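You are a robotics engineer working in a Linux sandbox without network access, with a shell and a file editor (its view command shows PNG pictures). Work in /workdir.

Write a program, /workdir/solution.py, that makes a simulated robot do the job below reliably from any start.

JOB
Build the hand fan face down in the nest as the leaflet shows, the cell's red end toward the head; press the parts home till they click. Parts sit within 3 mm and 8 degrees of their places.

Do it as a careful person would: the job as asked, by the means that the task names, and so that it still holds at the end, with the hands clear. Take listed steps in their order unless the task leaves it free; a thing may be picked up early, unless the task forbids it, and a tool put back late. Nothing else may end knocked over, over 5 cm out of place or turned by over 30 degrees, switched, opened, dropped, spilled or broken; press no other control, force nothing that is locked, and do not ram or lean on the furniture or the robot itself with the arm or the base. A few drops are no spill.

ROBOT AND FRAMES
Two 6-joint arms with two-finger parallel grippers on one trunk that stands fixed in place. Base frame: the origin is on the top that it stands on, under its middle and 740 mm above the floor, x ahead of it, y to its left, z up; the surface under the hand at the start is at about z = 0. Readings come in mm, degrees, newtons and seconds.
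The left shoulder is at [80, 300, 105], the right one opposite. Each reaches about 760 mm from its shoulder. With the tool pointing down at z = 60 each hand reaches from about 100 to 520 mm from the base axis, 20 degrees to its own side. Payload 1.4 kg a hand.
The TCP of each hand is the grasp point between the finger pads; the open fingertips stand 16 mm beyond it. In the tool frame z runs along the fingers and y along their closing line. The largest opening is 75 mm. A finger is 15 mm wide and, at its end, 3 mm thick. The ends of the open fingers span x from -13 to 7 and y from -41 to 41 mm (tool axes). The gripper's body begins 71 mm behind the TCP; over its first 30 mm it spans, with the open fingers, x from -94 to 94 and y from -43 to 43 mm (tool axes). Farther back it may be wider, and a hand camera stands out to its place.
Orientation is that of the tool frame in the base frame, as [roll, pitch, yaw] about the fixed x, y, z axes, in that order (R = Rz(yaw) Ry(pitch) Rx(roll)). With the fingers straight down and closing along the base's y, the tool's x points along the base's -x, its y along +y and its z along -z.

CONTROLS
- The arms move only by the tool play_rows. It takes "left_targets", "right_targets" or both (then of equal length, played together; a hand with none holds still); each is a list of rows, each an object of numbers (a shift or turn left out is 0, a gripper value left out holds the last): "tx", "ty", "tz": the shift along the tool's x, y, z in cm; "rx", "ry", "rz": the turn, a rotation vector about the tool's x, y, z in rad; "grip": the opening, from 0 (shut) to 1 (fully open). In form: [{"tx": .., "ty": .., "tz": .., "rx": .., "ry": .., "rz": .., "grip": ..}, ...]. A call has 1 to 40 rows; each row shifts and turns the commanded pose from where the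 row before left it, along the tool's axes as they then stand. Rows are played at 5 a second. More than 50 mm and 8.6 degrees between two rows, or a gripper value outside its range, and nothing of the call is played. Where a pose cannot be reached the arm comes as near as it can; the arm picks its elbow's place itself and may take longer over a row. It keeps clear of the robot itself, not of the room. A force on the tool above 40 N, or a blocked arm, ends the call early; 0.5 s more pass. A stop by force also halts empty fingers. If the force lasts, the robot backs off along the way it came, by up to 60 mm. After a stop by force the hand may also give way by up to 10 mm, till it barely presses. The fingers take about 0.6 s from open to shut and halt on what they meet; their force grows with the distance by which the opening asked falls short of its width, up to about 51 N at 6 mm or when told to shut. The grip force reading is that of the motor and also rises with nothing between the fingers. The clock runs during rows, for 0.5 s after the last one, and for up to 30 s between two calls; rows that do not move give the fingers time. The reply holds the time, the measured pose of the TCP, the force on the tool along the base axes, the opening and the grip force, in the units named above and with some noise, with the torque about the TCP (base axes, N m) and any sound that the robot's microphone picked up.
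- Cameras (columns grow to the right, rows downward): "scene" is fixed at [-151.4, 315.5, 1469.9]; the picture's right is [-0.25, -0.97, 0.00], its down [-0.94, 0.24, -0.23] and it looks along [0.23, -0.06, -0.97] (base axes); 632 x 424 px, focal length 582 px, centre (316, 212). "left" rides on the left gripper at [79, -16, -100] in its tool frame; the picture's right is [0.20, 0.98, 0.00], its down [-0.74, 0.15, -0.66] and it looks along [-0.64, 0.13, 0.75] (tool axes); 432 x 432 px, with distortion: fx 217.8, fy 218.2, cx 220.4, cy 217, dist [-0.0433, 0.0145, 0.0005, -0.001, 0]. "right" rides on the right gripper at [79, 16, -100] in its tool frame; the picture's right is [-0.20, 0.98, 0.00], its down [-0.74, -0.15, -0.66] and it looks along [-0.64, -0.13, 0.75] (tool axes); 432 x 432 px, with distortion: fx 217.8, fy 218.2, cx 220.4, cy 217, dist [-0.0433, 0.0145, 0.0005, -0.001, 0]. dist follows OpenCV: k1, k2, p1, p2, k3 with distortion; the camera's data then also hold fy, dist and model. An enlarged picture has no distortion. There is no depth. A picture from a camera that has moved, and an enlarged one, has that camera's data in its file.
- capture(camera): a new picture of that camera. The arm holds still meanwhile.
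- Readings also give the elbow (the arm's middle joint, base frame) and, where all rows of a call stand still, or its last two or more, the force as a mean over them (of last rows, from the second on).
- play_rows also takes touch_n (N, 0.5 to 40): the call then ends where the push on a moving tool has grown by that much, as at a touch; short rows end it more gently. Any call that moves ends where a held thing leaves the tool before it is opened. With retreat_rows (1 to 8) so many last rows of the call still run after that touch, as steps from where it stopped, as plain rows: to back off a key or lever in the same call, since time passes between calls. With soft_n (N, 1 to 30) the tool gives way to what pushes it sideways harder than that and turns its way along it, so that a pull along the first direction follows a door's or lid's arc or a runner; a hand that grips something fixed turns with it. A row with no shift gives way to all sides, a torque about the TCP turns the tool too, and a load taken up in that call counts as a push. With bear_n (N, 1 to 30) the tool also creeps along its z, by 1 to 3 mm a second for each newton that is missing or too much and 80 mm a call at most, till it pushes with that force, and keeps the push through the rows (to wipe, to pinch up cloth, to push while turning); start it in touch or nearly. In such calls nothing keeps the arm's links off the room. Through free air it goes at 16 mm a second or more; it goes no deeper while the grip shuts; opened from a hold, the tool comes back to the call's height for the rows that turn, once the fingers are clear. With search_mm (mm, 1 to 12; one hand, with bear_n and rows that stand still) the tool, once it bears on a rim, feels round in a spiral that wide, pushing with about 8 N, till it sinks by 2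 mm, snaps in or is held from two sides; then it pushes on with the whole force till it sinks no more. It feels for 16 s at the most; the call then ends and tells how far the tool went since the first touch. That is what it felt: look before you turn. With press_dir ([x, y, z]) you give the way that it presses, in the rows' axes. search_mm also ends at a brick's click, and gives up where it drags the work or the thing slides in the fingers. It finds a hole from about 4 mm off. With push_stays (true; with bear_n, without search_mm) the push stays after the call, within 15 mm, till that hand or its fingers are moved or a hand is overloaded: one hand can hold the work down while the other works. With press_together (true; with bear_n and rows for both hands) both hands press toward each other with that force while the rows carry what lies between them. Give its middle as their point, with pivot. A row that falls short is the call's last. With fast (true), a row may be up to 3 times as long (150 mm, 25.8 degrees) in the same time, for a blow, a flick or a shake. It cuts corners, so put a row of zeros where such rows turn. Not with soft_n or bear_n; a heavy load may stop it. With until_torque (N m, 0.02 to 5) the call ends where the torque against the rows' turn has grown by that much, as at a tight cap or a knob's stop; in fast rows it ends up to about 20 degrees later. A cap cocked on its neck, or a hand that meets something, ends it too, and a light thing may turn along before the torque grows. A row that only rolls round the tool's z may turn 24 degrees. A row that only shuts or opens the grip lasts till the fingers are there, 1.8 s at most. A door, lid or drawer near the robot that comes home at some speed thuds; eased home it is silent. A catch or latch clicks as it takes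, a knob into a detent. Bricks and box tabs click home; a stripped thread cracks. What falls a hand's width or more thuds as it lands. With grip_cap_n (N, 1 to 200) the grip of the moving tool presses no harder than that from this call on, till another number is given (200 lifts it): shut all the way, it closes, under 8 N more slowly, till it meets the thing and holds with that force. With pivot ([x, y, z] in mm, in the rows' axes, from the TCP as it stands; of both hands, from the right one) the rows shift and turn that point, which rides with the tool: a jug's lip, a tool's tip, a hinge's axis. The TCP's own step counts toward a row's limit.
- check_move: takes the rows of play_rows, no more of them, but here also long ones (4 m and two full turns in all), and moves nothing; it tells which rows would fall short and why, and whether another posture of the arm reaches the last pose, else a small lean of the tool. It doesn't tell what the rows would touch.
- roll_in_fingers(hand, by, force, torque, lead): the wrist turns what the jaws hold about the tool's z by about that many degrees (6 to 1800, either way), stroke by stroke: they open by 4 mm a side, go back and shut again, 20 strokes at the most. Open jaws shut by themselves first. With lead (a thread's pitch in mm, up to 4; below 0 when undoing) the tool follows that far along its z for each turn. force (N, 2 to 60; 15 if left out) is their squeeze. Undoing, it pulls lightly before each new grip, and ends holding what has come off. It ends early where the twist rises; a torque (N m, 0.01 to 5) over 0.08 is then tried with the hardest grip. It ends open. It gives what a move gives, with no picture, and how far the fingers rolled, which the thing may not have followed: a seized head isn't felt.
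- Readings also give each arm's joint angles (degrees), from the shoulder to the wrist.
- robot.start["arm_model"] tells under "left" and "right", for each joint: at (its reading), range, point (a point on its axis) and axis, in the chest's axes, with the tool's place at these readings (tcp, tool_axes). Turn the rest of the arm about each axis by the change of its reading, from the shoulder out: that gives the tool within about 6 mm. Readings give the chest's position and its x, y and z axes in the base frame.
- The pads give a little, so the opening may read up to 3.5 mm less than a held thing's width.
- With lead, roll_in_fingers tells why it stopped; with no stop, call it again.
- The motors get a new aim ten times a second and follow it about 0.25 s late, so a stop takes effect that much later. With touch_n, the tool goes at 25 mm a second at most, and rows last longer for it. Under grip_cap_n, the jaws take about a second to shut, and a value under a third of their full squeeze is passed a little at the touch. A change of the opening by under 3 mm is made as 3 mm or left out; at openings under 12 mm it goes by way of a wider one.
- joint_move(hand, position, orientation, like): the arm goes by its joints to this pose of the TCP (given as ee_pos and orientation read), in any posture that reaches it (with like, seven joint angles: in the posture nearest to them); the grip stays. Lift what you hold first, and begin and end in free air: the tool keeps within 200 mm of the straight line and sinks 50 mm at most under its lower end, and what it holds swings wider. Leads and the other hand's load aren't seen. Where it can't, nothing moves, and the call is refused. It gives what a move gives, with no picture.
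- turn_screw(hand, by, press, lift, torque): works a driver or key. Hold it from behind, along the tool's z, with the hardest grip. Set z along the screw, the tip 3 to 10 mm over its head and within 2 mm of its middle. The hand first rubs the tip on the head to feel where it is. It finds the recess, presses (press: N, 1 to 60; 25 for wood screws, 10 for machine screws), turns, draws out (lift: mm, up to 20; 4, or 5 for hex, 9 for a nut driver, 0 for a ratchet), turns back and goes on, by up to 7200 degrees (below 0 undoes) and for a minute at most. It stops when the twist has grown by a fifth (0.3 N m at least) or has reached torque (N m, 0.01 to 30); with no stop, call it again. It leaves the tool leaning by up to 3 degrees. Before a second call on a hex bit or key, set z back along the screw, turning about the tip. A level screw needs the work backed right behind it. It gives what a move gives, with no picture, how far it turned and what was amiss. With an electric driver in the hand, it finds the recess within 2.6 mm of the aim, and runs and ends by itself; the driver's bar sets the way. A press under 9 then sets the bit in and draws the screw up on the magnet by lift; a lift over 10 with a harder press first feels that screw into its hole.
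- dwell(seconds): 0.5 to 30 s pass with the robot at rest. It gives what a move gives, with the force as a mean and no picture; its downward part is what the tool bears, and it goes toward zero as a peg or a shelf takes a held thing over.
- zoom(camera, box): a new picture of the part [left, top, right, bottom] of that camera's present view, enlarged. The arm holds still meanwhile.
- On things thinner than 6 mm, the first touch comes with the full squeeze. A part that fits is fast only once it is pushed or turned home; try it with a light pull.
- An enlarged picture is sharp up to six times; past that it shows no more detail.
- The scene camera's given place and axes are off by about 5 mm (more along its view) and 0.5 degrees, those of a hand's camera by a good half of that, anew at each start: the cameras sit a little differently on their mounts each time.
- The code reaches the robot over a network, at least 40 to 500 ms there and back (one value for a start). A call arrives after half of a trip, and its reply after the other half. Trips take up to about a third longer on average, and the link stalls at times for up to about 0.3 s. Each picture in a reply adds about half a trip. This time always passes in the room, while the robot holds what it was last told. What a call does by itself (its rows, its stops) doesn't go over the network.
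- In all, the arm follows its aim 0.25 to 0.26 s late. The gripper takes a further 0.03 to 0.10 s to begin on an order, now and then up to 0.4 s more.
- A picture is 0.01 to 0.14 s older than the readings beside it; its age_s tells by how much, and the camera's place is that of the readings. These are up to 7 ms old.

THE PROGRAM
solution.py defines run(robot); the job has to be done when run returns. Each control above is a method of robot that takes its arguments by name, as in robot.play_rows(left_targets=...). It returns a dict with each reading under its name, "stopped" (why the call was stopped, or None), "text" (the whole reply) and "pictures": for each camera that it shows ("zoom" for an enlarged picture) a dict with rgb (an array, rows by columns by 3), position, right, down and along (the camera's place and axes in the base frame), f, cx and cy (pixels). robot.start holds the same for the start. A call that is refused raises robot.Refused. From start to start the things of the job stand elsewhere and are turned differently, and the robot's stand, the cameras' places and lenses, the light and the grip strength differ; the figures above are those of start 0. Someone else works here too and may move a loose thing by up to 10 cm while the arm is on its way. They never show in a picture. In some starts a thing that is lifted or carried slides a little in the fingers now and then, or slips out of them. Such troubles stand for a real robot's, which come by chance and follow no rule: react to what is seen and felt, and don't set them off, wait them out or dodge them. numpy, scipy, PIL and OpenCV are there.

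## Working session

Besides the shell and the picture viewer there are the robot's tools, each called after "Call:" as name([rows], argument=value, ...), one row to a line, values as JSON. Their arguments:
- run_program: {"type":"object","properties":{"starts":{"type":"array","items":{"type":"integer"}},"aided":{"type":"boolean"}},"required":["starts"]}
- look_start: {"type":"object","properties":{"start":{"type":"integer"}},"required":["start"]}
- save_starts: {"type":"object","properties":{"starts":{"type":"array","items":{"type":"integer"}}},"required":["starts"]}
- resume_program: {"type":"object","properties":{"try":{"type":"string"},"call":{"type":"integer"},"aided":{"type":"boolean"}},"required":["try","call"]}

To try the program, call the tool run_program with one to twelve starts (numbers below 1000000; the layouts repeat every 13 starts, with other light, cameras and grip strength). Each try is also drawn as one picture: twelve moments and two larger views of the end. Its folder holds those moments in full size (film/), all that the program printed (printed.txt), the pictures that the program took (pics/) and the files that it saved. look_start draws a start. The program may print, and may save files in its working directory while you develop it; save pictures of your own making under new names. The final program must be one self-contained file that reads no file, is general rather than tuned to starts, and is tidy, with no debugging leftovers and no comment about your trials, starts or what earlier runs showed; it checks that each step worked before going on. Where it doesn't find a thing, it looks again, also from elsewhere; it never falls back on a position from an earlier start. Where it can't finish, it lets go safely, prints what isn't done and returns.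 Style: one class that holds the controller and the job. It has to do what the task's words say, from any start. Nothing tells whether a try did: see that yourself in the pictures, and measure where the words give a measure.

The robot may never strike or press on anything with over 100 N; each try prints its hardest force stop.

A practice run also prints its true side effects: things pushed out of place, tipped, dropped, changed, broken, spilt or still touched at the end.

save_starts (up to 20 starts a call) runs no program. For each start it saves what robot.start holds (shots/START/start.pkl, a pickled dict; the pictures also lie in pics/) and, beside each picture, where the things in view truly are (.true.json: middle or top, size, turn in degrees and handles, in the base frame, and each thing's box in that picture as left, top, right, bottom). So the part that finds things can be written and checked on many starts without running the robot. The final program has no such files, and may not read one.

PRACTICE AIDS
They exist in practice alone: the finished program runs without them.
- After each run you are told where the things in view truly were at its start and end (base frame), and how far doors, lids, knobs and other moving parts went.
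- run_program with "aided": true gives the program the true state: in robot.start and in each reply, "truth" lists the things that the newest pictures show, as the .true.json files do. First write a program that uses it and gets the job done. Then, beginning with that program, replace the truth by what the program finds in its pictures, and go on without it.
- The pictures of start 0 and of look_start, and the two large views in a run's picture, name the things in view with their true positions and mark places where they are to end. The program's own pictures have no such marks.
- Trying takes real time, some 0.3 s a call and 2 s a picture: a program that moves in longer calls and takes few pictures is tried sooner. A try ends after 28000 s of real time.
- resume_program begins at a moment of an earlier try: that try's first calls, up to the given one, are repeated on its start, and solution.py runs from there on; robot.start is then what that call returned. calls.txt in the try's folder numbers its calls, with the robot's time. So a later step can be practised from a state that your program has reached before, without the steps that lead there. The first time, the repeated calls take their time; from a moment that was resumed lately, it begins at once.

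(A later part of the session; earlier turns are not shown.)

Call:
run_program(starts=[73,74,75,76,77,78,79,80,81,82,83,84])

```text
start 73: the program ran to its end; ended at 1754 s after 1290 calls; force stops 0; side effects: hf shell is still touched; picture: runs/076_start73/film.png
truly, at the start (base frame, mm): front housing middle [97.0, 91.0, 13.0], turned -4.0 degrees; ceramic cooler tile middle [245.0, 384.0, 16.0], turned -100.0 degrees; round grille middle [255.0, -115.0, 6.0], turned 69.0 degrees; copper heat sink middle [421.0, 420.0, 5.0], turned -37.0 degrees; small motor middle [368.0, 389.0, 8.0], turned -45.0 degrees; small rotor middle [259.0, 463.0, 8.0], turned -82.0 degrees; bare frame middle [357.0, 277.0, 9.0], turned -161.0 degrees; driver board middle [237.0, 335.0, 19.0], turned -100.0 degrees; banded cell middle [137.0, 369.0, 9.0], turned -79.0 degrees; cell clamp middle [155.0, 180.0, 6.0], turned 83.0 degrees; wire loop middle [227.0, 286.0, 16.0], turned -100.0 degrees; open back shell middle [296.0, 45.0, 17.0], turned -25.0 degrees; trim ring middle [345.0, -123.0, 5.0], turned -17.0 degrees; parts pallet middle [237.0, 335.0, 8.0], turned -100.0 degrees; hand fan leaflet middle [573.0, 178.0, 133.0], turned -90.0 degrees; carton of trim rings middle [599.0, -345.0, 55.0], turned -88.0 degrees
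truly, at the end (base frame, mm): front housing middle [333.0, 176.0, 23.0], turned -90.0 degrees; round grille middle [255.0, -115.0, 6.0], turned 69.0 degrees; copper heat sink middle [333.0, 176.0, 24.0], turned -90.0 degrees; small motor middle [332.0, 176.0, 34.0], turned -43.0 degrees; small rotor middle [333.0, 176.0, 46.0], turned -152.0 degrees; bare frame middle [281.0, 175.0, 32.0], turned -90.0 degrees; driver board middle [291.0, 176.0, 37.0], turned -90.0 degrees; banded cell middle [246.0, 175.0, 34.0], turned -89.0 degrees; cell clamp middle [248.0, 175.0, 39.0], turned 91.0 degrees; wire loop middle [193.0, 175.0, 34.0], turned -90.0 degrees; open back shell middle [283.0, 175.0, 70.0], turned -90.0 degrees; trim ring middle [345.0, -123.0, 5.0], turned -17.0 degrees; parts pallet middle [236.0, 335.0, 8.0], turned -99.0 degrees; hand fan leaflet middle [573.0, 178.0, 133.0], turned -90.0 degrees
LIMIT
10 built

start 74: the program ran to its end; ended at 1782 s after 1272 calls; force stops 0; side effects: hf shell is still touched; picture: runs/076_start74/film.png
truly, at the start (base frame, mm): front housing middle [352.0, 278.0, 13.0], turned 117.0 degrees; ceramic cooler tile middle [222.0, 386.0, 16.0], turned -86.0 degrees; round grille middle [221.0, 40.0, 6.0], turned 19.0 degrees; copper heat sink middle [407.0, 182.0, 5.0], turned -95.0 degrees; small motor middle [219.0, 499.0, 8.0], turned 65.0 degrees; small rotor middle [408.0, 501.0, 8.0], turned -34.0 degrees; bare frame middle [139.0, 141.0, 9.0], turned -91.0 degrees; driver board middle [225.0, 336.0, 19.0], turned -86.0 degrees; banded cell middle [113.0, -36.0, 9.0], turned -126.0 degrees; cell clamp middle [124.0, 58.0, 6.0], turned -143.0 degrees; wire loop middle [228.0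, 286.0, 16.0], turned -86.0 degrees; open back shell middle [412.0, 51.0, 17.0], turned 3.0 degrees; trim ring middle [210.0, -102.0, 5.0], turned 141.0 degrees; parts pallet middle [225.0, 336.0, 8.0], turned -86.0 degrees; carton of trim rings middle [599.0, -345.0, 55.0], turned -88.0 degrees; hand fan leaflet middle [588.0, 160.0, 133.0], turned -90.0 degrees
truly, at the end (base frame, mm): front housing middle [333.0, 176.0, 23.0], turned -89.0 degrees; round grille middle [221.0, 40.0, 6.0], turned 19.0 degrees; copper heat sink middle [333.0, 176.0, 24.0], turned 2.0 degrees; small rotor middle [333.0, 176.0, 46.0], turned -153.0 degrees; bare frame middle [281.0, 175.0, 32.0], turned -90.0 degrees; driver board middle [291.0, 176.0, 37.0], turned -90.0 degrees; banded cell middle [246.0, 175.0, 34.0], turned -90.0 degrees; cell clamp middle [248.0, 175.0, 39.0], turned -89.0 degrees; wire loop middle [193.0, 175.0, 34.0], turned -89.0 degrees; open back shell middle [284.0, 174.0, 72.0], turned -90.0 degrees; trim ring middle [210.0, -102.0, 5.0], turned 141.0 degrees; parts pallet middle [225.0, 336.0, 8.0], turned -86.0 degrees; hand fan leaflet middle [588.0, 160.0, 133.0], turned -90.0 degrees
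LIMIT
10 built

start 75: the program ran to its end; ended at 1265 s after 874 calls; force stops 0; side effects: none; picture: runs/076_start75/film.png
truly, at the start (base frame, mm): ceramic cooler tile middle [233.0, 354.0, 16.0], turned -102.0 degrees; round grille middle [103.0, -86.0, 6.0], turned -134.0 degrees; copper heat sink middle [367.0, 259.0, 5.0], turned 162.0 degrees; small motor middle [346.0, 611.0, 8.0], turned -139.0 degrees; small rotor middle [138.0, 228.0, 8.0], turned -99.0 degrees; bare frame middle [327.0, 497.0, 9.0], turned 142.0 degrees; driver board middle [222.0, 305.0, 19.0], turned -102.0 degrees; banded cell middle [446.0, 93.0, 9.0], turned 20.0 degrees; cell clamp middle [270.0, 64.0, 6.0], turned -24.0 degrees; wire loop middle [210.0, 257.0, 16.0], turned -102.0 degrees; open back shell middle [350.0, 8.0, 17.0], turned -13.0 degrees; trim ring middle [300.0, -186.0, 5.0], turned 157.0 degrees; parts pallet middle [222.0, 305.0, 8.0], turned -102.0 degrees; carton of trim rings middle [599.0, -345.0, 55.0], turned -88.0 degrees; hand fan leaflet middle [592.0, 180.0, 133.0], turned -87.0 degrees; carton of rotors middle [593.0, -155.0, 85.0], turned -89.0 degrees
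truly, at the end (base frame, mm): front housing middle [333.0, 176.0, 23.0], turned -89.0 degrees; round grille middle [103.0, -86.0, 6.0], turned -134.0 degrees; copper heat sink middle [333.0, 176.0, 24.0], turned -179.0 degrees; small rotor middle [333.0, 176.0, 46.0], turned -154.0 degrees; bare frame middle [281.0, 175.0, 32.0], turned -90.0 degrees; driver board middle [291.0, 175.0, 37.0], turned -90.0 degrees; banded cell middle [246.0, 175.0, 34.0], turned -90.0 degrees; cell clamp middle [248.0, 175.0, 39.0], turned 91.0 degrees; wire loop middle [192.0, 183.0, 35.0], turned -60.0 degrees; open back shell middle [350.0, 8.0, 17.0], turned -13.0 degrees; trim ring middle [300.0, -186.0, 5.0], turned 157.0 degrees; parts pallet middle [222.0, 305.0, 8.0], turned -102.0 degrees
9 built

start 76: the program ran to its end; ended at 1736 s after 1314 calls; force stops 0; side effects: none; picture: runs/076_start76/film.png
truly, at the start (base frame, mm): front housing middle [439.0, 216.0, 13.0], turned -7.0 degrees; round grille middle [135.0, 9.0, 6.0], turned -172.0 degrees; copper heat sink middle [246.0, 263.0, 5.0], turned -56.0 degrees; small motor middle [120.0, 234.0, 8.0], turned -175.0 degrees; small rotor middle [280.0, 344.0, 8.0], turned 137.0 degrees; bare frame middle [382.0, 417.0, 9.0], turned 7.0 degrees; driver board middle [187.0, 377.0, 19.0], turned -88.0 degrees; banded cell middle [332.0, 264.0, 9.0], turned 24.0 degrees; cell clamp middle [211.0, -151.0, 6.0], turned -110.0 degrees; wire loop middle [188.0, 327.0, 16.0], turned -88.0 degrees; open back shell middle [389.0, 43.0, 17.0], turned -13.0 degrees; trim ring middle [139.0, 114.0, 5.0], turned -117.0 degrees; carton of trim rings middle [599.0, -345.0, 55.0], turned -88.0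 degrees; hand fan leaflet middle [604.0, 189.0, 133.0], turned -87.0 degrees; carton of rotors middle [593.0, -155.0, 85.0], turned -89.0 degrees; parts pallet middle [187.0, 377.0, 8.0], turned -88.0 degrees
truly, at the end (base frame, mm): front housing middle [307.0, 109.0, 21.0], turned -133.0 degrees; round grille middle [135.0, 9.0, 6.0], turned -172.0 degrees; small rotor middle [307.0, 105.0, 43.0], turned 90.0 degrees; bare frame middle [269.0, 142.0, 34.0], turned -133.0 degrees; driver board middle [276.0, 134.0, 38.0], turned -134.0 degrees; banded cell middle [243.0, 164.0, 40.0], turned -133.0 degrees; cell clamp middle [244.0, 163.0, 45.0], turned -132.0 degrees; wire loop middle [132.0, 183.0, 2.0], turned -137.0 degrees; open back shell middle [389.0, 43.0, 17.0], turned -13.0 degrees; trim ring middle [139.0, 114.0, 5.0], turned -117.0 degrees; parts pallet middle [187.0, 377.0, 8.0], turned -88.0 degrees
9 built

start 77: the program ran to its end; ended at 1600 s after 1277 calls; force stops 0; side effects: hf shell is still touched; picture: runs/076_start77/film.png
truly, at the start (base frame, mm): front housing middle [267.0, 520.0, 13.0], turned -61.0 degrees; ceramic cooler tile middle [175.0, 423.0, 16.0], turned -71.0 degrees; round grille middle [187.0, 65.0, 6.0], turned -134.0 degrees; copper heat sink middle [430.0, 269.0, 5.0], turned -170.0 degrees; small motor middle [89.0, 179.0, 8.0], turned 52.0 degrees; small rotor middle [164.0, 248.0, 8.0], turned -164.0 degrees; bare frame middle [318.0, 348.0, 9.0], turned 164.0 degrees; driver board middle [191.0, 376.0, 19.0], turned -71.0 degrees; banded cell middle [281.0, 75.0, 9.0], turned 115.0 degrees; cell clamp middle [397.0, 204.0, 6.0], turned 77.0 degrees; wire loop middle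 [206.0, 328.0, 16.0], turned -71.0 degrees; open back shell middle [391.0, 53.0, 17.0], turned 7.0 degrees; trim ring middle [286.0, -179.0, 5.0], turned 127.0 degrees; hand fan leaflet middle [581.0, 179.0, 133.0], turned -83.0 degrees; carton of trim rings middle [599.0, -345.0, 55.0], turned -88.0 degrees; carton of rotors middle [593.0, -155.0, 85.0], turned -89.0 degrees
truly, at the end (base frame, mm): front housing middle [332.0, 175.0, 23.0], turned -91.0 degrees; round grille middle [187.0, 65.0, 6.0], turned -134.0 degrees; copper heat sink middle [332.0, 175.0, 24.0], turned -90.0 degrees; small rotor middle [332.0, 175.0, 46.0], turned 134.0 degrees; bare frame middle [281.0, 175.0, 32.0], turned -90.0 degrees; cell clamp middle [247.0, 175.0, 39.0], turned 90.0 degrees; wire loop middle [192.0, 175.0, 34.0], turned -88.0 degrees; open back shell middle [283.0, 175.0, 53.0], turned -90.0 degrees; trim ring middle [286.0, -179.0, 5.0], turned 127.0 degrees; parts pallet middle [191.0, 376.0, 8.0], turned -71.0 degrees; hand fan leaflet middle [581.0, 179.0, 133.0], turned -83.0 degrees
LIMIT
10 built

start 78: the program ran to its end; ended at 2077 s after 1470 calls; force stops 0; side effects: hf shell is still touched; picture: runs/076_start78/film.png
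truly, at the start (base frame, mm): front housing middle [170.0, 53.0, 13.0], turned 150.0 degrees; ceramic cooler tile middle [232.0, 416.0, 16.0], turned -123.0 degrees; round grille middle [347.0, -78.0, 6.0], turned -148.0 degrees; copper heat sink middle [240.0, 85.0, 5.0], turned -90.0 degrees; small motor middle [113.0, 460.0, 8.0], turned 155.0 degrees; small rotor middle [300.0, 564.0, 8.0], turned 158.0 degrees; bare frame middle [156.0, 598.0, 9.0], turned 15.0 degrees; driver board middle [204.0, 374.0, 19.0], turned -123.0 degrees; banded cell middle [186.0, -61.0, 9.0], turned -150.0 degrees; cell clamp middle [383.0, 266.0, 6.0], turned -99.0 degrees; wire loop middle [176.0, 332.0, 16.0], turned -123.0 degrees; open back shell middle [348.0, 109.0, 17.0], turned 19.0 degrees; trim ring middle [9.0, 130.0, 5.0], turned -63.0 degrees; hand fan leaflet middle [548.0, 235.0, 133.0], turned -87.0 degrees; carton of trim rings middle [549.0, -295.0, 55.0], turned -88.0 degrees; parts pallet middle [204.0, 374.0, 8.0], turned -123.0 degrees
truly, at the end (base frame, mm): front housing middle [283.0, 226.0, 23.0], turned -91.0 degrees; round grille middle [347.0, -78.0, 6.0], turned -148.0 degrees; bare frame middle [231.0, 225.0, 32.0], turned -89.0 degrees; cell clamp middle [198.0, 225.0, 39.0], turned -89.0 degrees; wire loop middle [143.0, 224.0, 34.0], turned -89.0 degrees; open back shell middle [232.0, 224.0, 63.0], turned -89.0 degrees; trim ring middle [9.0, 130.0, 5.0], turned -63.0 degrees; parts pallet middle [204.0, 374.0, 8.0], turned -123.0 degrees; hand fan leaflet middle [548.0, 235.0, 133.0], turned -87.0 degrees; carton of drums middle [543.0, -525.0, 55.0], turned -92.0 degrees
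LIMIT
10 built

start 79: the program ran to its end; ended at 2100 s after 1425 calls; force stops 0; side effects: none; picture: runs/076_start79/film.png
truly, at the start (base frame, mm): front housing middle [273.0, 90.0, 13.0], turned 67.0 degrees; ceramic cooler tile middle [145.0, 71.0, 16.0], turned -98.0 degrees; round grille middle [126.0, -474.0, 6.0], turned -7.0 degrees; copper heat sink middle [19.0, -120.0, 5.0], turned -89.0 degrees; small motor middle [401.0, -26.0, 8.0], turned 152.0 degrees; small rotor middle [121.0, 194.0, 8.0], turned -113.0 degrees; bare frame middle [264.0, -62.0, 9.0], turned -177.0 degrees; driver board middle [138.0, 22.0, 19.0], turned -98.0 degrees; banded cell middle [403.0, -300.0, 9.0], turned 166.0 degrees; cell clamp middle [205.0, -106.0, 6.0], turned 104.0 degrees; wire loop middle [130.0, -28.0, 16.0], turned -98.0 degrees; open back shell middle [324.0, -346.0, 17.0], turned -13.0 degrees; trim ring middle [236.0, -511.0, 5.0], turned 38.0 degrees; carton of front housings middle [543.0, 345.0, 55.0], turned -92.0 degrees; carton of back shells middle [549.0, 155.0, 70.0], turned -91.0 degrees; hand fan leaflet middle [564.0, -159.0, 133.0], turned -90.0 degrees
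truly, at the end (base frame, mm): front housing middle [282.0, -176.0, 23.0], turned -92.0 degrees; small rotor middle [282.0, -176.0, 46.0], turned -169.0 degrees; bare frame middle [231.0, -175.0, 32.0], turned -91.0 degrees; driver board middle [241.0, -175.0, 37.0], turned -91.0 degrees; banded cell middle [196.0, -175.0, 34.0], turned -91.0 degrees; cell clamp middle [197.0, -175.0, 39.0], turned -91.0 degrees; wire loop middle [143.0, -174.0, 34.0], turned -91.0 degrees; open back shell middle [316.0, -349.0, 17.0], turned -91.0 degrees; trim ring middle [236.0, -511.0, 5.0], turned 38.0 degrees; carton of rotors middle [543.0, -505.0, 85.0], turned -89.0 degrees; hand fan leaflet middle [564.0, -159.0, 133.0], turned -90.0 degrees; parts pallet middle [138.0, 21.0, 8.0], turned -98.0 degrees; carton of trim rings middle [549.0, -695.0, 55.0], turned -88.0 degrees
LIMIT
10 built

start 80: the program ran to its end; ended at 1728 s after 1494 calls; force stops 0; side effects: hf shell is still touched; picture: runs/076_start80/film.png
truly, at the start (base frame, mm): front housing middle [341.0, 389.0, 13.0], turned 106.0 degrees; ceramic cooler tile middle [225.0, 390.0, 16.0], turned -108.0 degrees; round grille middle [252.0, 92.0, 6.0], turned -128.0 degrees; copper heat sink middle [318.0, 485.0, 5.0], turned 26.0 degrees; small motor middle [343.0, 288.0, 8.0], turned 60.0 degrees; small rotor middle [380.0, 551.0, 8.0], turned -149.0 degrees; bare frame middle [132.0, 525.0, 9.0], turned 148.0 degrees; driver board middle [210.0, 342.0, 19.0], turned -108.0 degrees; banded cell middle [128.0, 80.0, 9.0], turned 13.0 degrees; cell clamp middle [212.0, -17.0, 6.0], turned 92.0 degrees; wire loop middle [194.0, 295.0, 16.0], turned -108.0 degrees; open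 back shell middle [352.0, 11.0, 17.0], turned 5.0 degrees; trim ring middle [352.0, -136.0, 5.0], turned 7.0 degrees; hand fan leaflet middle [521.0, 188.0, 133.0], turned -91.0 degrees; carton of trim rings middle [599.0, -345.0, 55.0], turned -88.0 degrees; parts pallet middle [210.0, 342.0, 8.0], turned -108.0 degrees
truly, at the end (base frame, mm): front housing middle [333.0, 175.0, 23.0], turned -90.0 degrees; round grille middle [252.0, 92.0, 6.0], turned -128.0 degrees; copper heat sink middle [333.0, 175.0, 24.0], turned 0.0 degrees; small motor middle [332.0, 175.0, 34.0], turned -50.0 degrees; small rotor middle [333.0, 175.0, 46.0], turned 116.0 degrees; bare frame middle [281.0, 175.0, 32.0], turned -90.0 degrees; wire loop middle [193.0, 174.0, 34.0], turned -88.0 degrees; open back shell middle [282.0, 175.0, 52.0], turned -90.0 degrees; parts pallet middle [210.0, 342.0, 8.0], turned -108.0 degrees; hand fan leaflet middle [521.0, 188.0, 133.0], turned -91.0 degrees
LIMIT
10 built

start 81: the program ran to its end; ended at 1572 s after 1344 calls; force stops 0; side effects: hf shell is still touched; picture: runs/076_start81/film.png
truly, at the start (base frame, mm): front housing middle [244.0, 163.0, 13.0], turned -133.0 degrees; ceramic cooler tile middle [159.0, 25.0, 16.0], turned -97.0 degrees; round grille middle [261.0, -462.0, 6.0], turned -124.0 degrees; copper heat sink middle [221.0, 91.0, 5.0], turned 69.0 degrees; small motor middle [30.0, 94.0, 8.0], turned 12.0 degrees; small rotor middle [94.0, 150.0, 8.0], turned -131.0 degrees; bare frame middle [365.0, 14.0, 9.0], turned 13.0 degrees; driver board middle [153.0, -25.0, 19.0], turned -97.0 degrees; banded cell middle [380.0, -218.0, 9.0], turned -144.0 degrees; cell clamp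 middle [237.0, -306.0, 6.0], turned -132.0 degrees; wire loop middle [146.0, -75.0, 16.0], turned -97.0 degrees; open back shell middle [363.0, -361.0, 17.0], turned -2.0 degrees; trim ring middle [122.0, -544.0, 5.0], turned 36.0 degrees; carton of front housings middle [543.0, 345.0, 55.0], turned -92.0 degrees; hand fan leaflet middle [550.0, -183.0, 133.0], turned -86.0 degrees; carton of back shells middle [549.0, 155.0, 70.0], turned -91.0 degrees
truly, at the end (base frame, mm): front housing middle [283.0, -176.0, 23.0], turned -89.0 degrees; round grille middle [261.0, -462.0, 6.0], turned -124.0 degrees; small rotor middle [283.0, -176.0, 46.0], turned -95.0 degrees; bare frame middle [231.0, -175.0, 31.0], turned -90.0 degrees; wire loop middle [143.0, -175.0, 34.0], turned -91.0 degrees; open back shell middle [232.0, -175.0, 52.0], turned -90.0 degrees; trim ring middle [122.0, -544.0, 5.0], turned 36.0 degrees; parts pallet middle [153.0, -25.0, 8.0], turned -97.0 degrees; hand fan leaflet middle [550.0, -183.0, 133.0], turned -86.0 degrees
LIMIT
10 built

start 82: the program ran to its end; ended at 1819 s after 1481 calls; force stops 0; side effects: hf shell is still touched; picture: runs/076_start82/film.png
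truly, at the start (base frame, mm): front housing middle [407.0, 360.0, 13.0], turned -135.0 degrees; ceramic cooler tile middle [287.0, 256.0, 16.0], turned -111.0 degrees; round grille middle [244.0, -67.0, 6.0], turned 102.0 degrees; copper heat sink middle [362.0, 254.0, 5.0], turned 164.0 degrees; small motor middle [183.0, 139.0, 8.0], turned -59.0 degrees; small rotor middle [375.0, 161.0, 8.0], turned -95.0 degrees; bare frame middle [169.0, 447.0, 9.0], turned 87.0 degrees; driver board middle [269.0, 209.0, 19.0], turned -111.0 degrees; banded cell middle [353.0, -254.0, 9.0], turned 88.0 degrees; cell clamp middle [406.0, -132.0, 6.0], turned -76.0 degrees; wire loop middle [251.0, 163.0, 16.0], turned -111.0 degrees; open back shell middle [385.0, -4.0, 17.0], turned -26.0 degrees; trim ring middle [84.0, -76.0, 5.0], turned 68.0 degrees; parts pallet middle [269.0, 209.0, 8.0], turned -111.0 degrees; carton of rotors middle [593.0, -255.0, 85.0], turned -89.0 degrees; carton of back shells middle [599.0, 405.0, 70.0], turned -91.0 degrees
truly, at the end (base frame, mm): front housing middle [332.0, 75.0, 23.0], turned -89.0 degrees; round grille middle [244.0, -67.0, 6.0], turned 102.0 degrees; copper heat sink middle [332.0, 75.0, 24.0], turned -179.0 degrees; small rotor middle [332.0, 75.0, 46.0], turned -170.0 degrees; bare frame middle [281.0, 75.0, 32.0], turned -90.0 degrees; banded cell middle [246.0, 75.0, 34.0], turned -89.0 degrees; wire loop middle [192.0, 75.0, 34.0], turned -89.0 degrees; open back shell middle [284.0, 74.0, 62.0], turned -90.0 degrees; trim ring middle [84.0, -76.0, 5.0], turned 68.0 degrees; parts pallet middle [269.0, 209.0, 8.0], turned -111.0 degrees; hand fan leaflet middle [585.0, 77.0, 133.0], turned -90.0 degrees
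LIMIT
10 built

start 83: the program ran to its end; ended at 1133 s after 993 calls; force stops 0; side effects: none; picture: runs/076_start83/film.png
truly, at the start (base frame, mm): front housing middle [280.0, 80.0, 13.0], turned -155.0 degrees; ceramic cooler tile middle [292.0, 454.0, 16.0], turned -105.0 degrees; round grille middle [188.0, 36.0, 6.0], turned -30.0 degrees; copper heat sink middle [375.0, 290.0, 5.0], turned -134.0 degrees; small motor middle [396.0, 190.0, 8.0], turned 122.0 degrees; small rotor middle [316.0, 284.0, 8.0], turned -62.0 degrees; bare frame middle [407.0, 482.0, 9.0], turned 159.0 degrees; driver board middle [280.0, 406.0, 19.0], turned -105.0 degrees; banded cell middle [249.0, 261.0, 9.0], turned 0.0 degrees; cell clamp middle [35.0, 129.0, 6.0], turned 171.0 degrees; wire loop middle [266.0, 358.0, 16.0], turned -105.0 degrees; open back shell middle [425.0, -9.0, 17.0], turned 7.0 degrees; trim ring middle [118.0, -157.0, 5.0], turned 151.0 degrees; parts pallet middle [280.0, 406.0, 8.0], turned -105.0 degrees; carton of trim rings middle [599.0, -345.0, 55.0], turned -88.0 degrees; hand fan leaflet middle [604.0, 160.0, 133.0], turned -91.0 degrees
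truly, at the end (base frame, mm): front housing middle [334.0, 175.0, 23.0], turned -90.0 degrees; ceramic cooler tile middle [334.0, 175.0, 18.0], turned 180.0 degrees; round grille middle [188.0, 36.0, 6.0], turned -30.0 degrees; copper heat sink middle [334.0, 175.0, 24.0], turned -90.0 degrees; small motor middle [334.0, 175.0, 34.0], turned 75.0 degrees; small rotor middle [334.0, 175.0, 46.0], turned -82.0 degrees; bare frame middle [282.0, 175.0, 32.0], turned -90.0 degrees; driver board middle [292.0, 175.0, 37.0], turned -90.0 degrees; banded cell middle [247.0, 175.0, 35.0], turned -90.0 degrees; cell clamp middle [249.0, 175.0, 39.0], turned -89.0 degrees; wire loop middle [193.0, 176.0, 46.0], turned -5.0 degrees; open back shell middle [425.0, -9.0, 17.0], turned 7.0 degrees; trim ring middle [118.0, -157.0, 5.0], turned 151.0 degrees; parts pallet middle [280.0, 406.0, 8.0], turned -105.0 degrees; carton of trim rings middle [599.0, -345.0, 55.0], turned -88.0 degrees; carton of rotors middle [593.0, -155.0, 85.0], turned -89.0 degrees
LIMIT
9 built

start 84: the program ran to its end; ended at 1578 s after 1229 calls; force stops 0; side effects: hf shell is still touched; picture: runs/076_start84/film.png
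truly, at the start (base frame, mm): front housing middle [52.0, 450.0, 13.0], turned 28.0 degrees; ceramic cooler tile middle [292.0, 411.0, 16.0], turned -106.0 degrees; round grille middle [96.0, 81.0, 6.0], turned -5.0 degrees; copper heat sink middle [397.0, 285.0, 5.0], turned 141.0 degrees; small motor middle [153.0, 247.0, 8.0], turned -16.0 degrees; bare frame middle [237.0, 26.0, 9.0], turned -159.0 degrees; driver board middle [278.0, 363.0, 19.0], turned -106.0 degrees; banded cell middle [114.0, 187.0, 9.0], turned -114.0 degrees; cell clamp middle [119.0, -80.0, 6.0], turned -72.0 degrees; wire loop middle [263.0, 315.0, 16.0], turned -106.0 degrees; open back shell middle [400.0, 26.0, 17.0], turned 9.0 degrees; trim ring middle [253.0, -127.0, 5.0], turned -68.0 degrees; parts pallet middle [278.0, 363.0, 8.0], turned -106.0 degrees; carton of trim rings middle [599.0, -345.0, 55.0], turned -88.0 degrees; hand fan leaflet middle [586.0, 170.0, 133.0], turned -86.0 degrees; carton of rotors middle [593.0, -155.0, 85.0], turned -89.0 degrees
truly, at the end (base frame, mm): front housing middle [333.0, 175.0, 23.0], turned -91.0 degrees; ceramic cooler tile middle [333.0, 175.0, 18.0], turned -91.0 degrees; round grille middle [96.0, 81.0, 6.0], turned -5.0 degrees; copper heat sink middle [333.0, 175.0, 24.0], turned 88.0 degrees; small rotor middle [333.0, 175.0, 46.0], turned -156.0 degrees; bare frame middle [281.0, 175.0, 32.0], turned -90.0 degrees; driver board middle [291.0, 175.0, 37.0], turned -89.0 degrees; banded cell middle [246.0, 175.0, 35.0], turned -90.0 degrees; cell clamp middle [248.0, 175.0, 39.0], turned -90.0 degrees; wire loop middle [193.0, 174.0, 34.0], turned -88.0 degrees; open back shell middle [285.0, 174.0, 71.0], turned -90.0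 degrees; trim ring middle [253.0, -127.0, 5.0], turned -68.0 degrees; parts pallet middle [278.0, 363.0, 8.0], turned -106.0 degrees; hand fan leaflet middle [586.0, 170.0, 133.0], turned -86.0 degrees
LIMIT
10 built
```

```bash
cd /workdir; ls runs | tail -15; grep -n widths runs/076_*/log.txt | cut -c1-250 | head -80
```

```text
073_start68
074_start68
075_start68
076_start73
076_start74
076_start75
076_start76
076_start77
076_start78
076_start79
076_start80
076_start81
076_start82
076_start83
076_start84
runs/076_start73/log.txt:82:  widths 57.8 57.8 
runs/076_start73/log.txt:115:  widths 18.6 18.6 
runs/076_start73/log.txt:161:  widths 19.0 18.6 
runs/076_start73/log.txt:212:  widths 13.7 13.7 
runs/076_start73/log.txt:256:  widths 16.3 16.3 
runs/076_start73/log.txt:298:  widths 33.1 33.1 
runs/076_start73/log.txt:340:  widths 10.6 10.6 
runs/076_start73/log.txt:396:  widths 16.7 16.7 
runs/076_start73/log.txt:450:  widths 23.9 23.9 
runs/076_start73/log.txt:485:  widths 27.4 27.4 
runs/076_start73/log.txt:531:  widths 30.8 33.4 COCKED
runs/076_start73/log.txt:560:  widths 30.8 33.4 COCKED
runs/076_start73/log.txt:582:  widths 30.8 33.4 COCKED
runs/076_start73/log.txt:606:  widths 30.8 33.4 COCKED
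runs/076_start73/log.txt:635:  widths 30.8 33.4 COCKED
runs/076_start73/log.txt:666:  widths 30.8 33.4 COCKED
runs/076_start73/log.txt:706:  widths 30.8 33.1 COCKED
runs/076_start73/log.txt:734:  widths 30.8 33.4 COCKED
runs/076_start73/log.txt:761:  widths 30.8 33.4 COCKED
runs/076_start73/log.txt:792:  widths 30.8 33.4 COCKED
runs/076_start73/log.txt:818:  widths 30.8 33.4 COCKED
runs/076_start73/log.txt:854:  widths 30.8 33.4 COCKED
runs/076_start73/log.txt:890:  widths 31.2 33.4 COCKED
runs/076_start73/log.txt:927:  widths 31.2 33.4 COCKED
runs/076_start73/log.txt:961:  widths 31.2 33.4 COCKED
runs/076_start73/log.txt:986:  widths 31.2 33.4 COCKED
runs/076_start73/log.txt:1009:  widths 31.2 33.4 COCKED
runs/076_start73/log.txt:1040:  widths 31.2 33.4 COCKED
runs/076_start73/log.txt:1077:  widths 31.2 33.4 COCKED
runs/076_start73/log.txt:1101:  widths 31.2 33.4 COCKED
runs/076_start73/log.txt:1131:  widths 31.2 33.4 COCKED
runs/076_start73/log.txt:1154:  widths 31.2 33.4 COCKED
runs/076_start73/log.txt:1177:  widths 31.2 33.4 COCKED
runs/076_start74/log.txt:82:  widths 57.7 57.7 
runs/076_start74/log.txt:111:  widths 18.8 18.8 
runs/076_start74/log.txt:150:  widths 18.8 18.8 
runs/076_start74/log.txt:209:  widths 13.7 13.7 
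runs/076_start74/log.txt:252:  widths 16.2 16.2 
runs/076_start74/log.txt:296:  widths 32.8 32.8 
runs/076_start74/log.txt:344:  widths 10.9 10.6 
runs/076_start74/log.txt:408:  widths 16.8 16.8 
runs/076_start74/log.txt:451:  widths 23.8 23.8 
runs/076_start74/log.txt:485:  widths 27.2 27.2 
runs/076_start74/log.txt:565:  widths 31.1 33.6 COCKED
runs/076_start74/log.txt:585:  widths 31.1 33.6 COCKED
runs/076_start74/log.txt:609:  widths 31.1 33.6 COCKED
runs/076_start74/log.txt:631:  widths 31.1 33.6 COCKED
runs/076_start74/log.txt:658:  widths 31.1 33.6 COCKED
runs/076_start74/log.txt:691:  widths 31.1 33.6 COCKED
runs/076_start74/log.txt:723:  widths 31.1 33.0 COCKED
runs/076_start74/log.txt:748:  widths 31.1 33.0 COCKED
runs/076_start74/log.txt:779:  widths 31.1 33.0 COCKED
runs/076_start74/log.txt:803:  widths 31.1 33.0 COCKED
runs/076_start74/log.txt:822:  widths 31.1 33.0 COCKED
runs/076_start74/log.txt:850:  widths 31.1 33.3 COCKED
runs/076_start74/log.txt:888:  widths 31.1 33.3 COCKED
runs/076_start74/log.txt:916:  widths 31.1 33.3 COCKED
runs/076_start74/log.txt:945:  widths 31.1 33.3 COCKED
runs/076_start74/log.txt:971:  widths 31.1 33.3 COCKED
runs/076_start74/log.txt:992:  widths 31.1 33.3 COCKED
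runs/076_start74/log.txt:1021:  widths 31.1 33.3 COCKED
runs/076_start74/log.txt:1064:  widths 31.1 33.3 COCKED
runs/076_start74/log.txt:1086:  widths 31.1 33.3 COCKED
runs/076_start74/log.txt:1117:  widths 31.1 33.3 COCKED
runs/076_start74/log.txt:1144:  widths 31.1 33.3 COCKED
runs/076_start75/log.txt:95:  widths 57.8 57.8 
runs/076_start75/log.txt:124:  widths 18.8 18.8 
runs/076_start75/log.txt:161:  widths 19.1 19.1 
runs/076_start75/log.txt:213:  widths 13.5 13.5 
runs/076_start75/log.txt:235:  widths 13.5 13.5 
runs/076_start75/log.txt:280:  widths 16.2 16.2 
runs/076_start75/log.txt:328:  widths 33.0 33.0 
runs/076_start75/log.txt:371:  widths 10.9 10.9 
runs/076_start75/log.txt:441:  widths 16.8 16.8 
runs/076_start75/log.txt:477:  widths 23.8 23.8 
runs/076_start75/log.txt:519:  widths 27.4 27.4 
runs/076_start75/log.txt:582:  widths 27.4 27.4 
runs/076_start75/log.txt:607:  widths 27.4 27.4 
runs/076_start75/log.txt:640:  widths 27.4 27.1 
runs/076_start76/log.txt:84:  widths 57.7 57.7 
```

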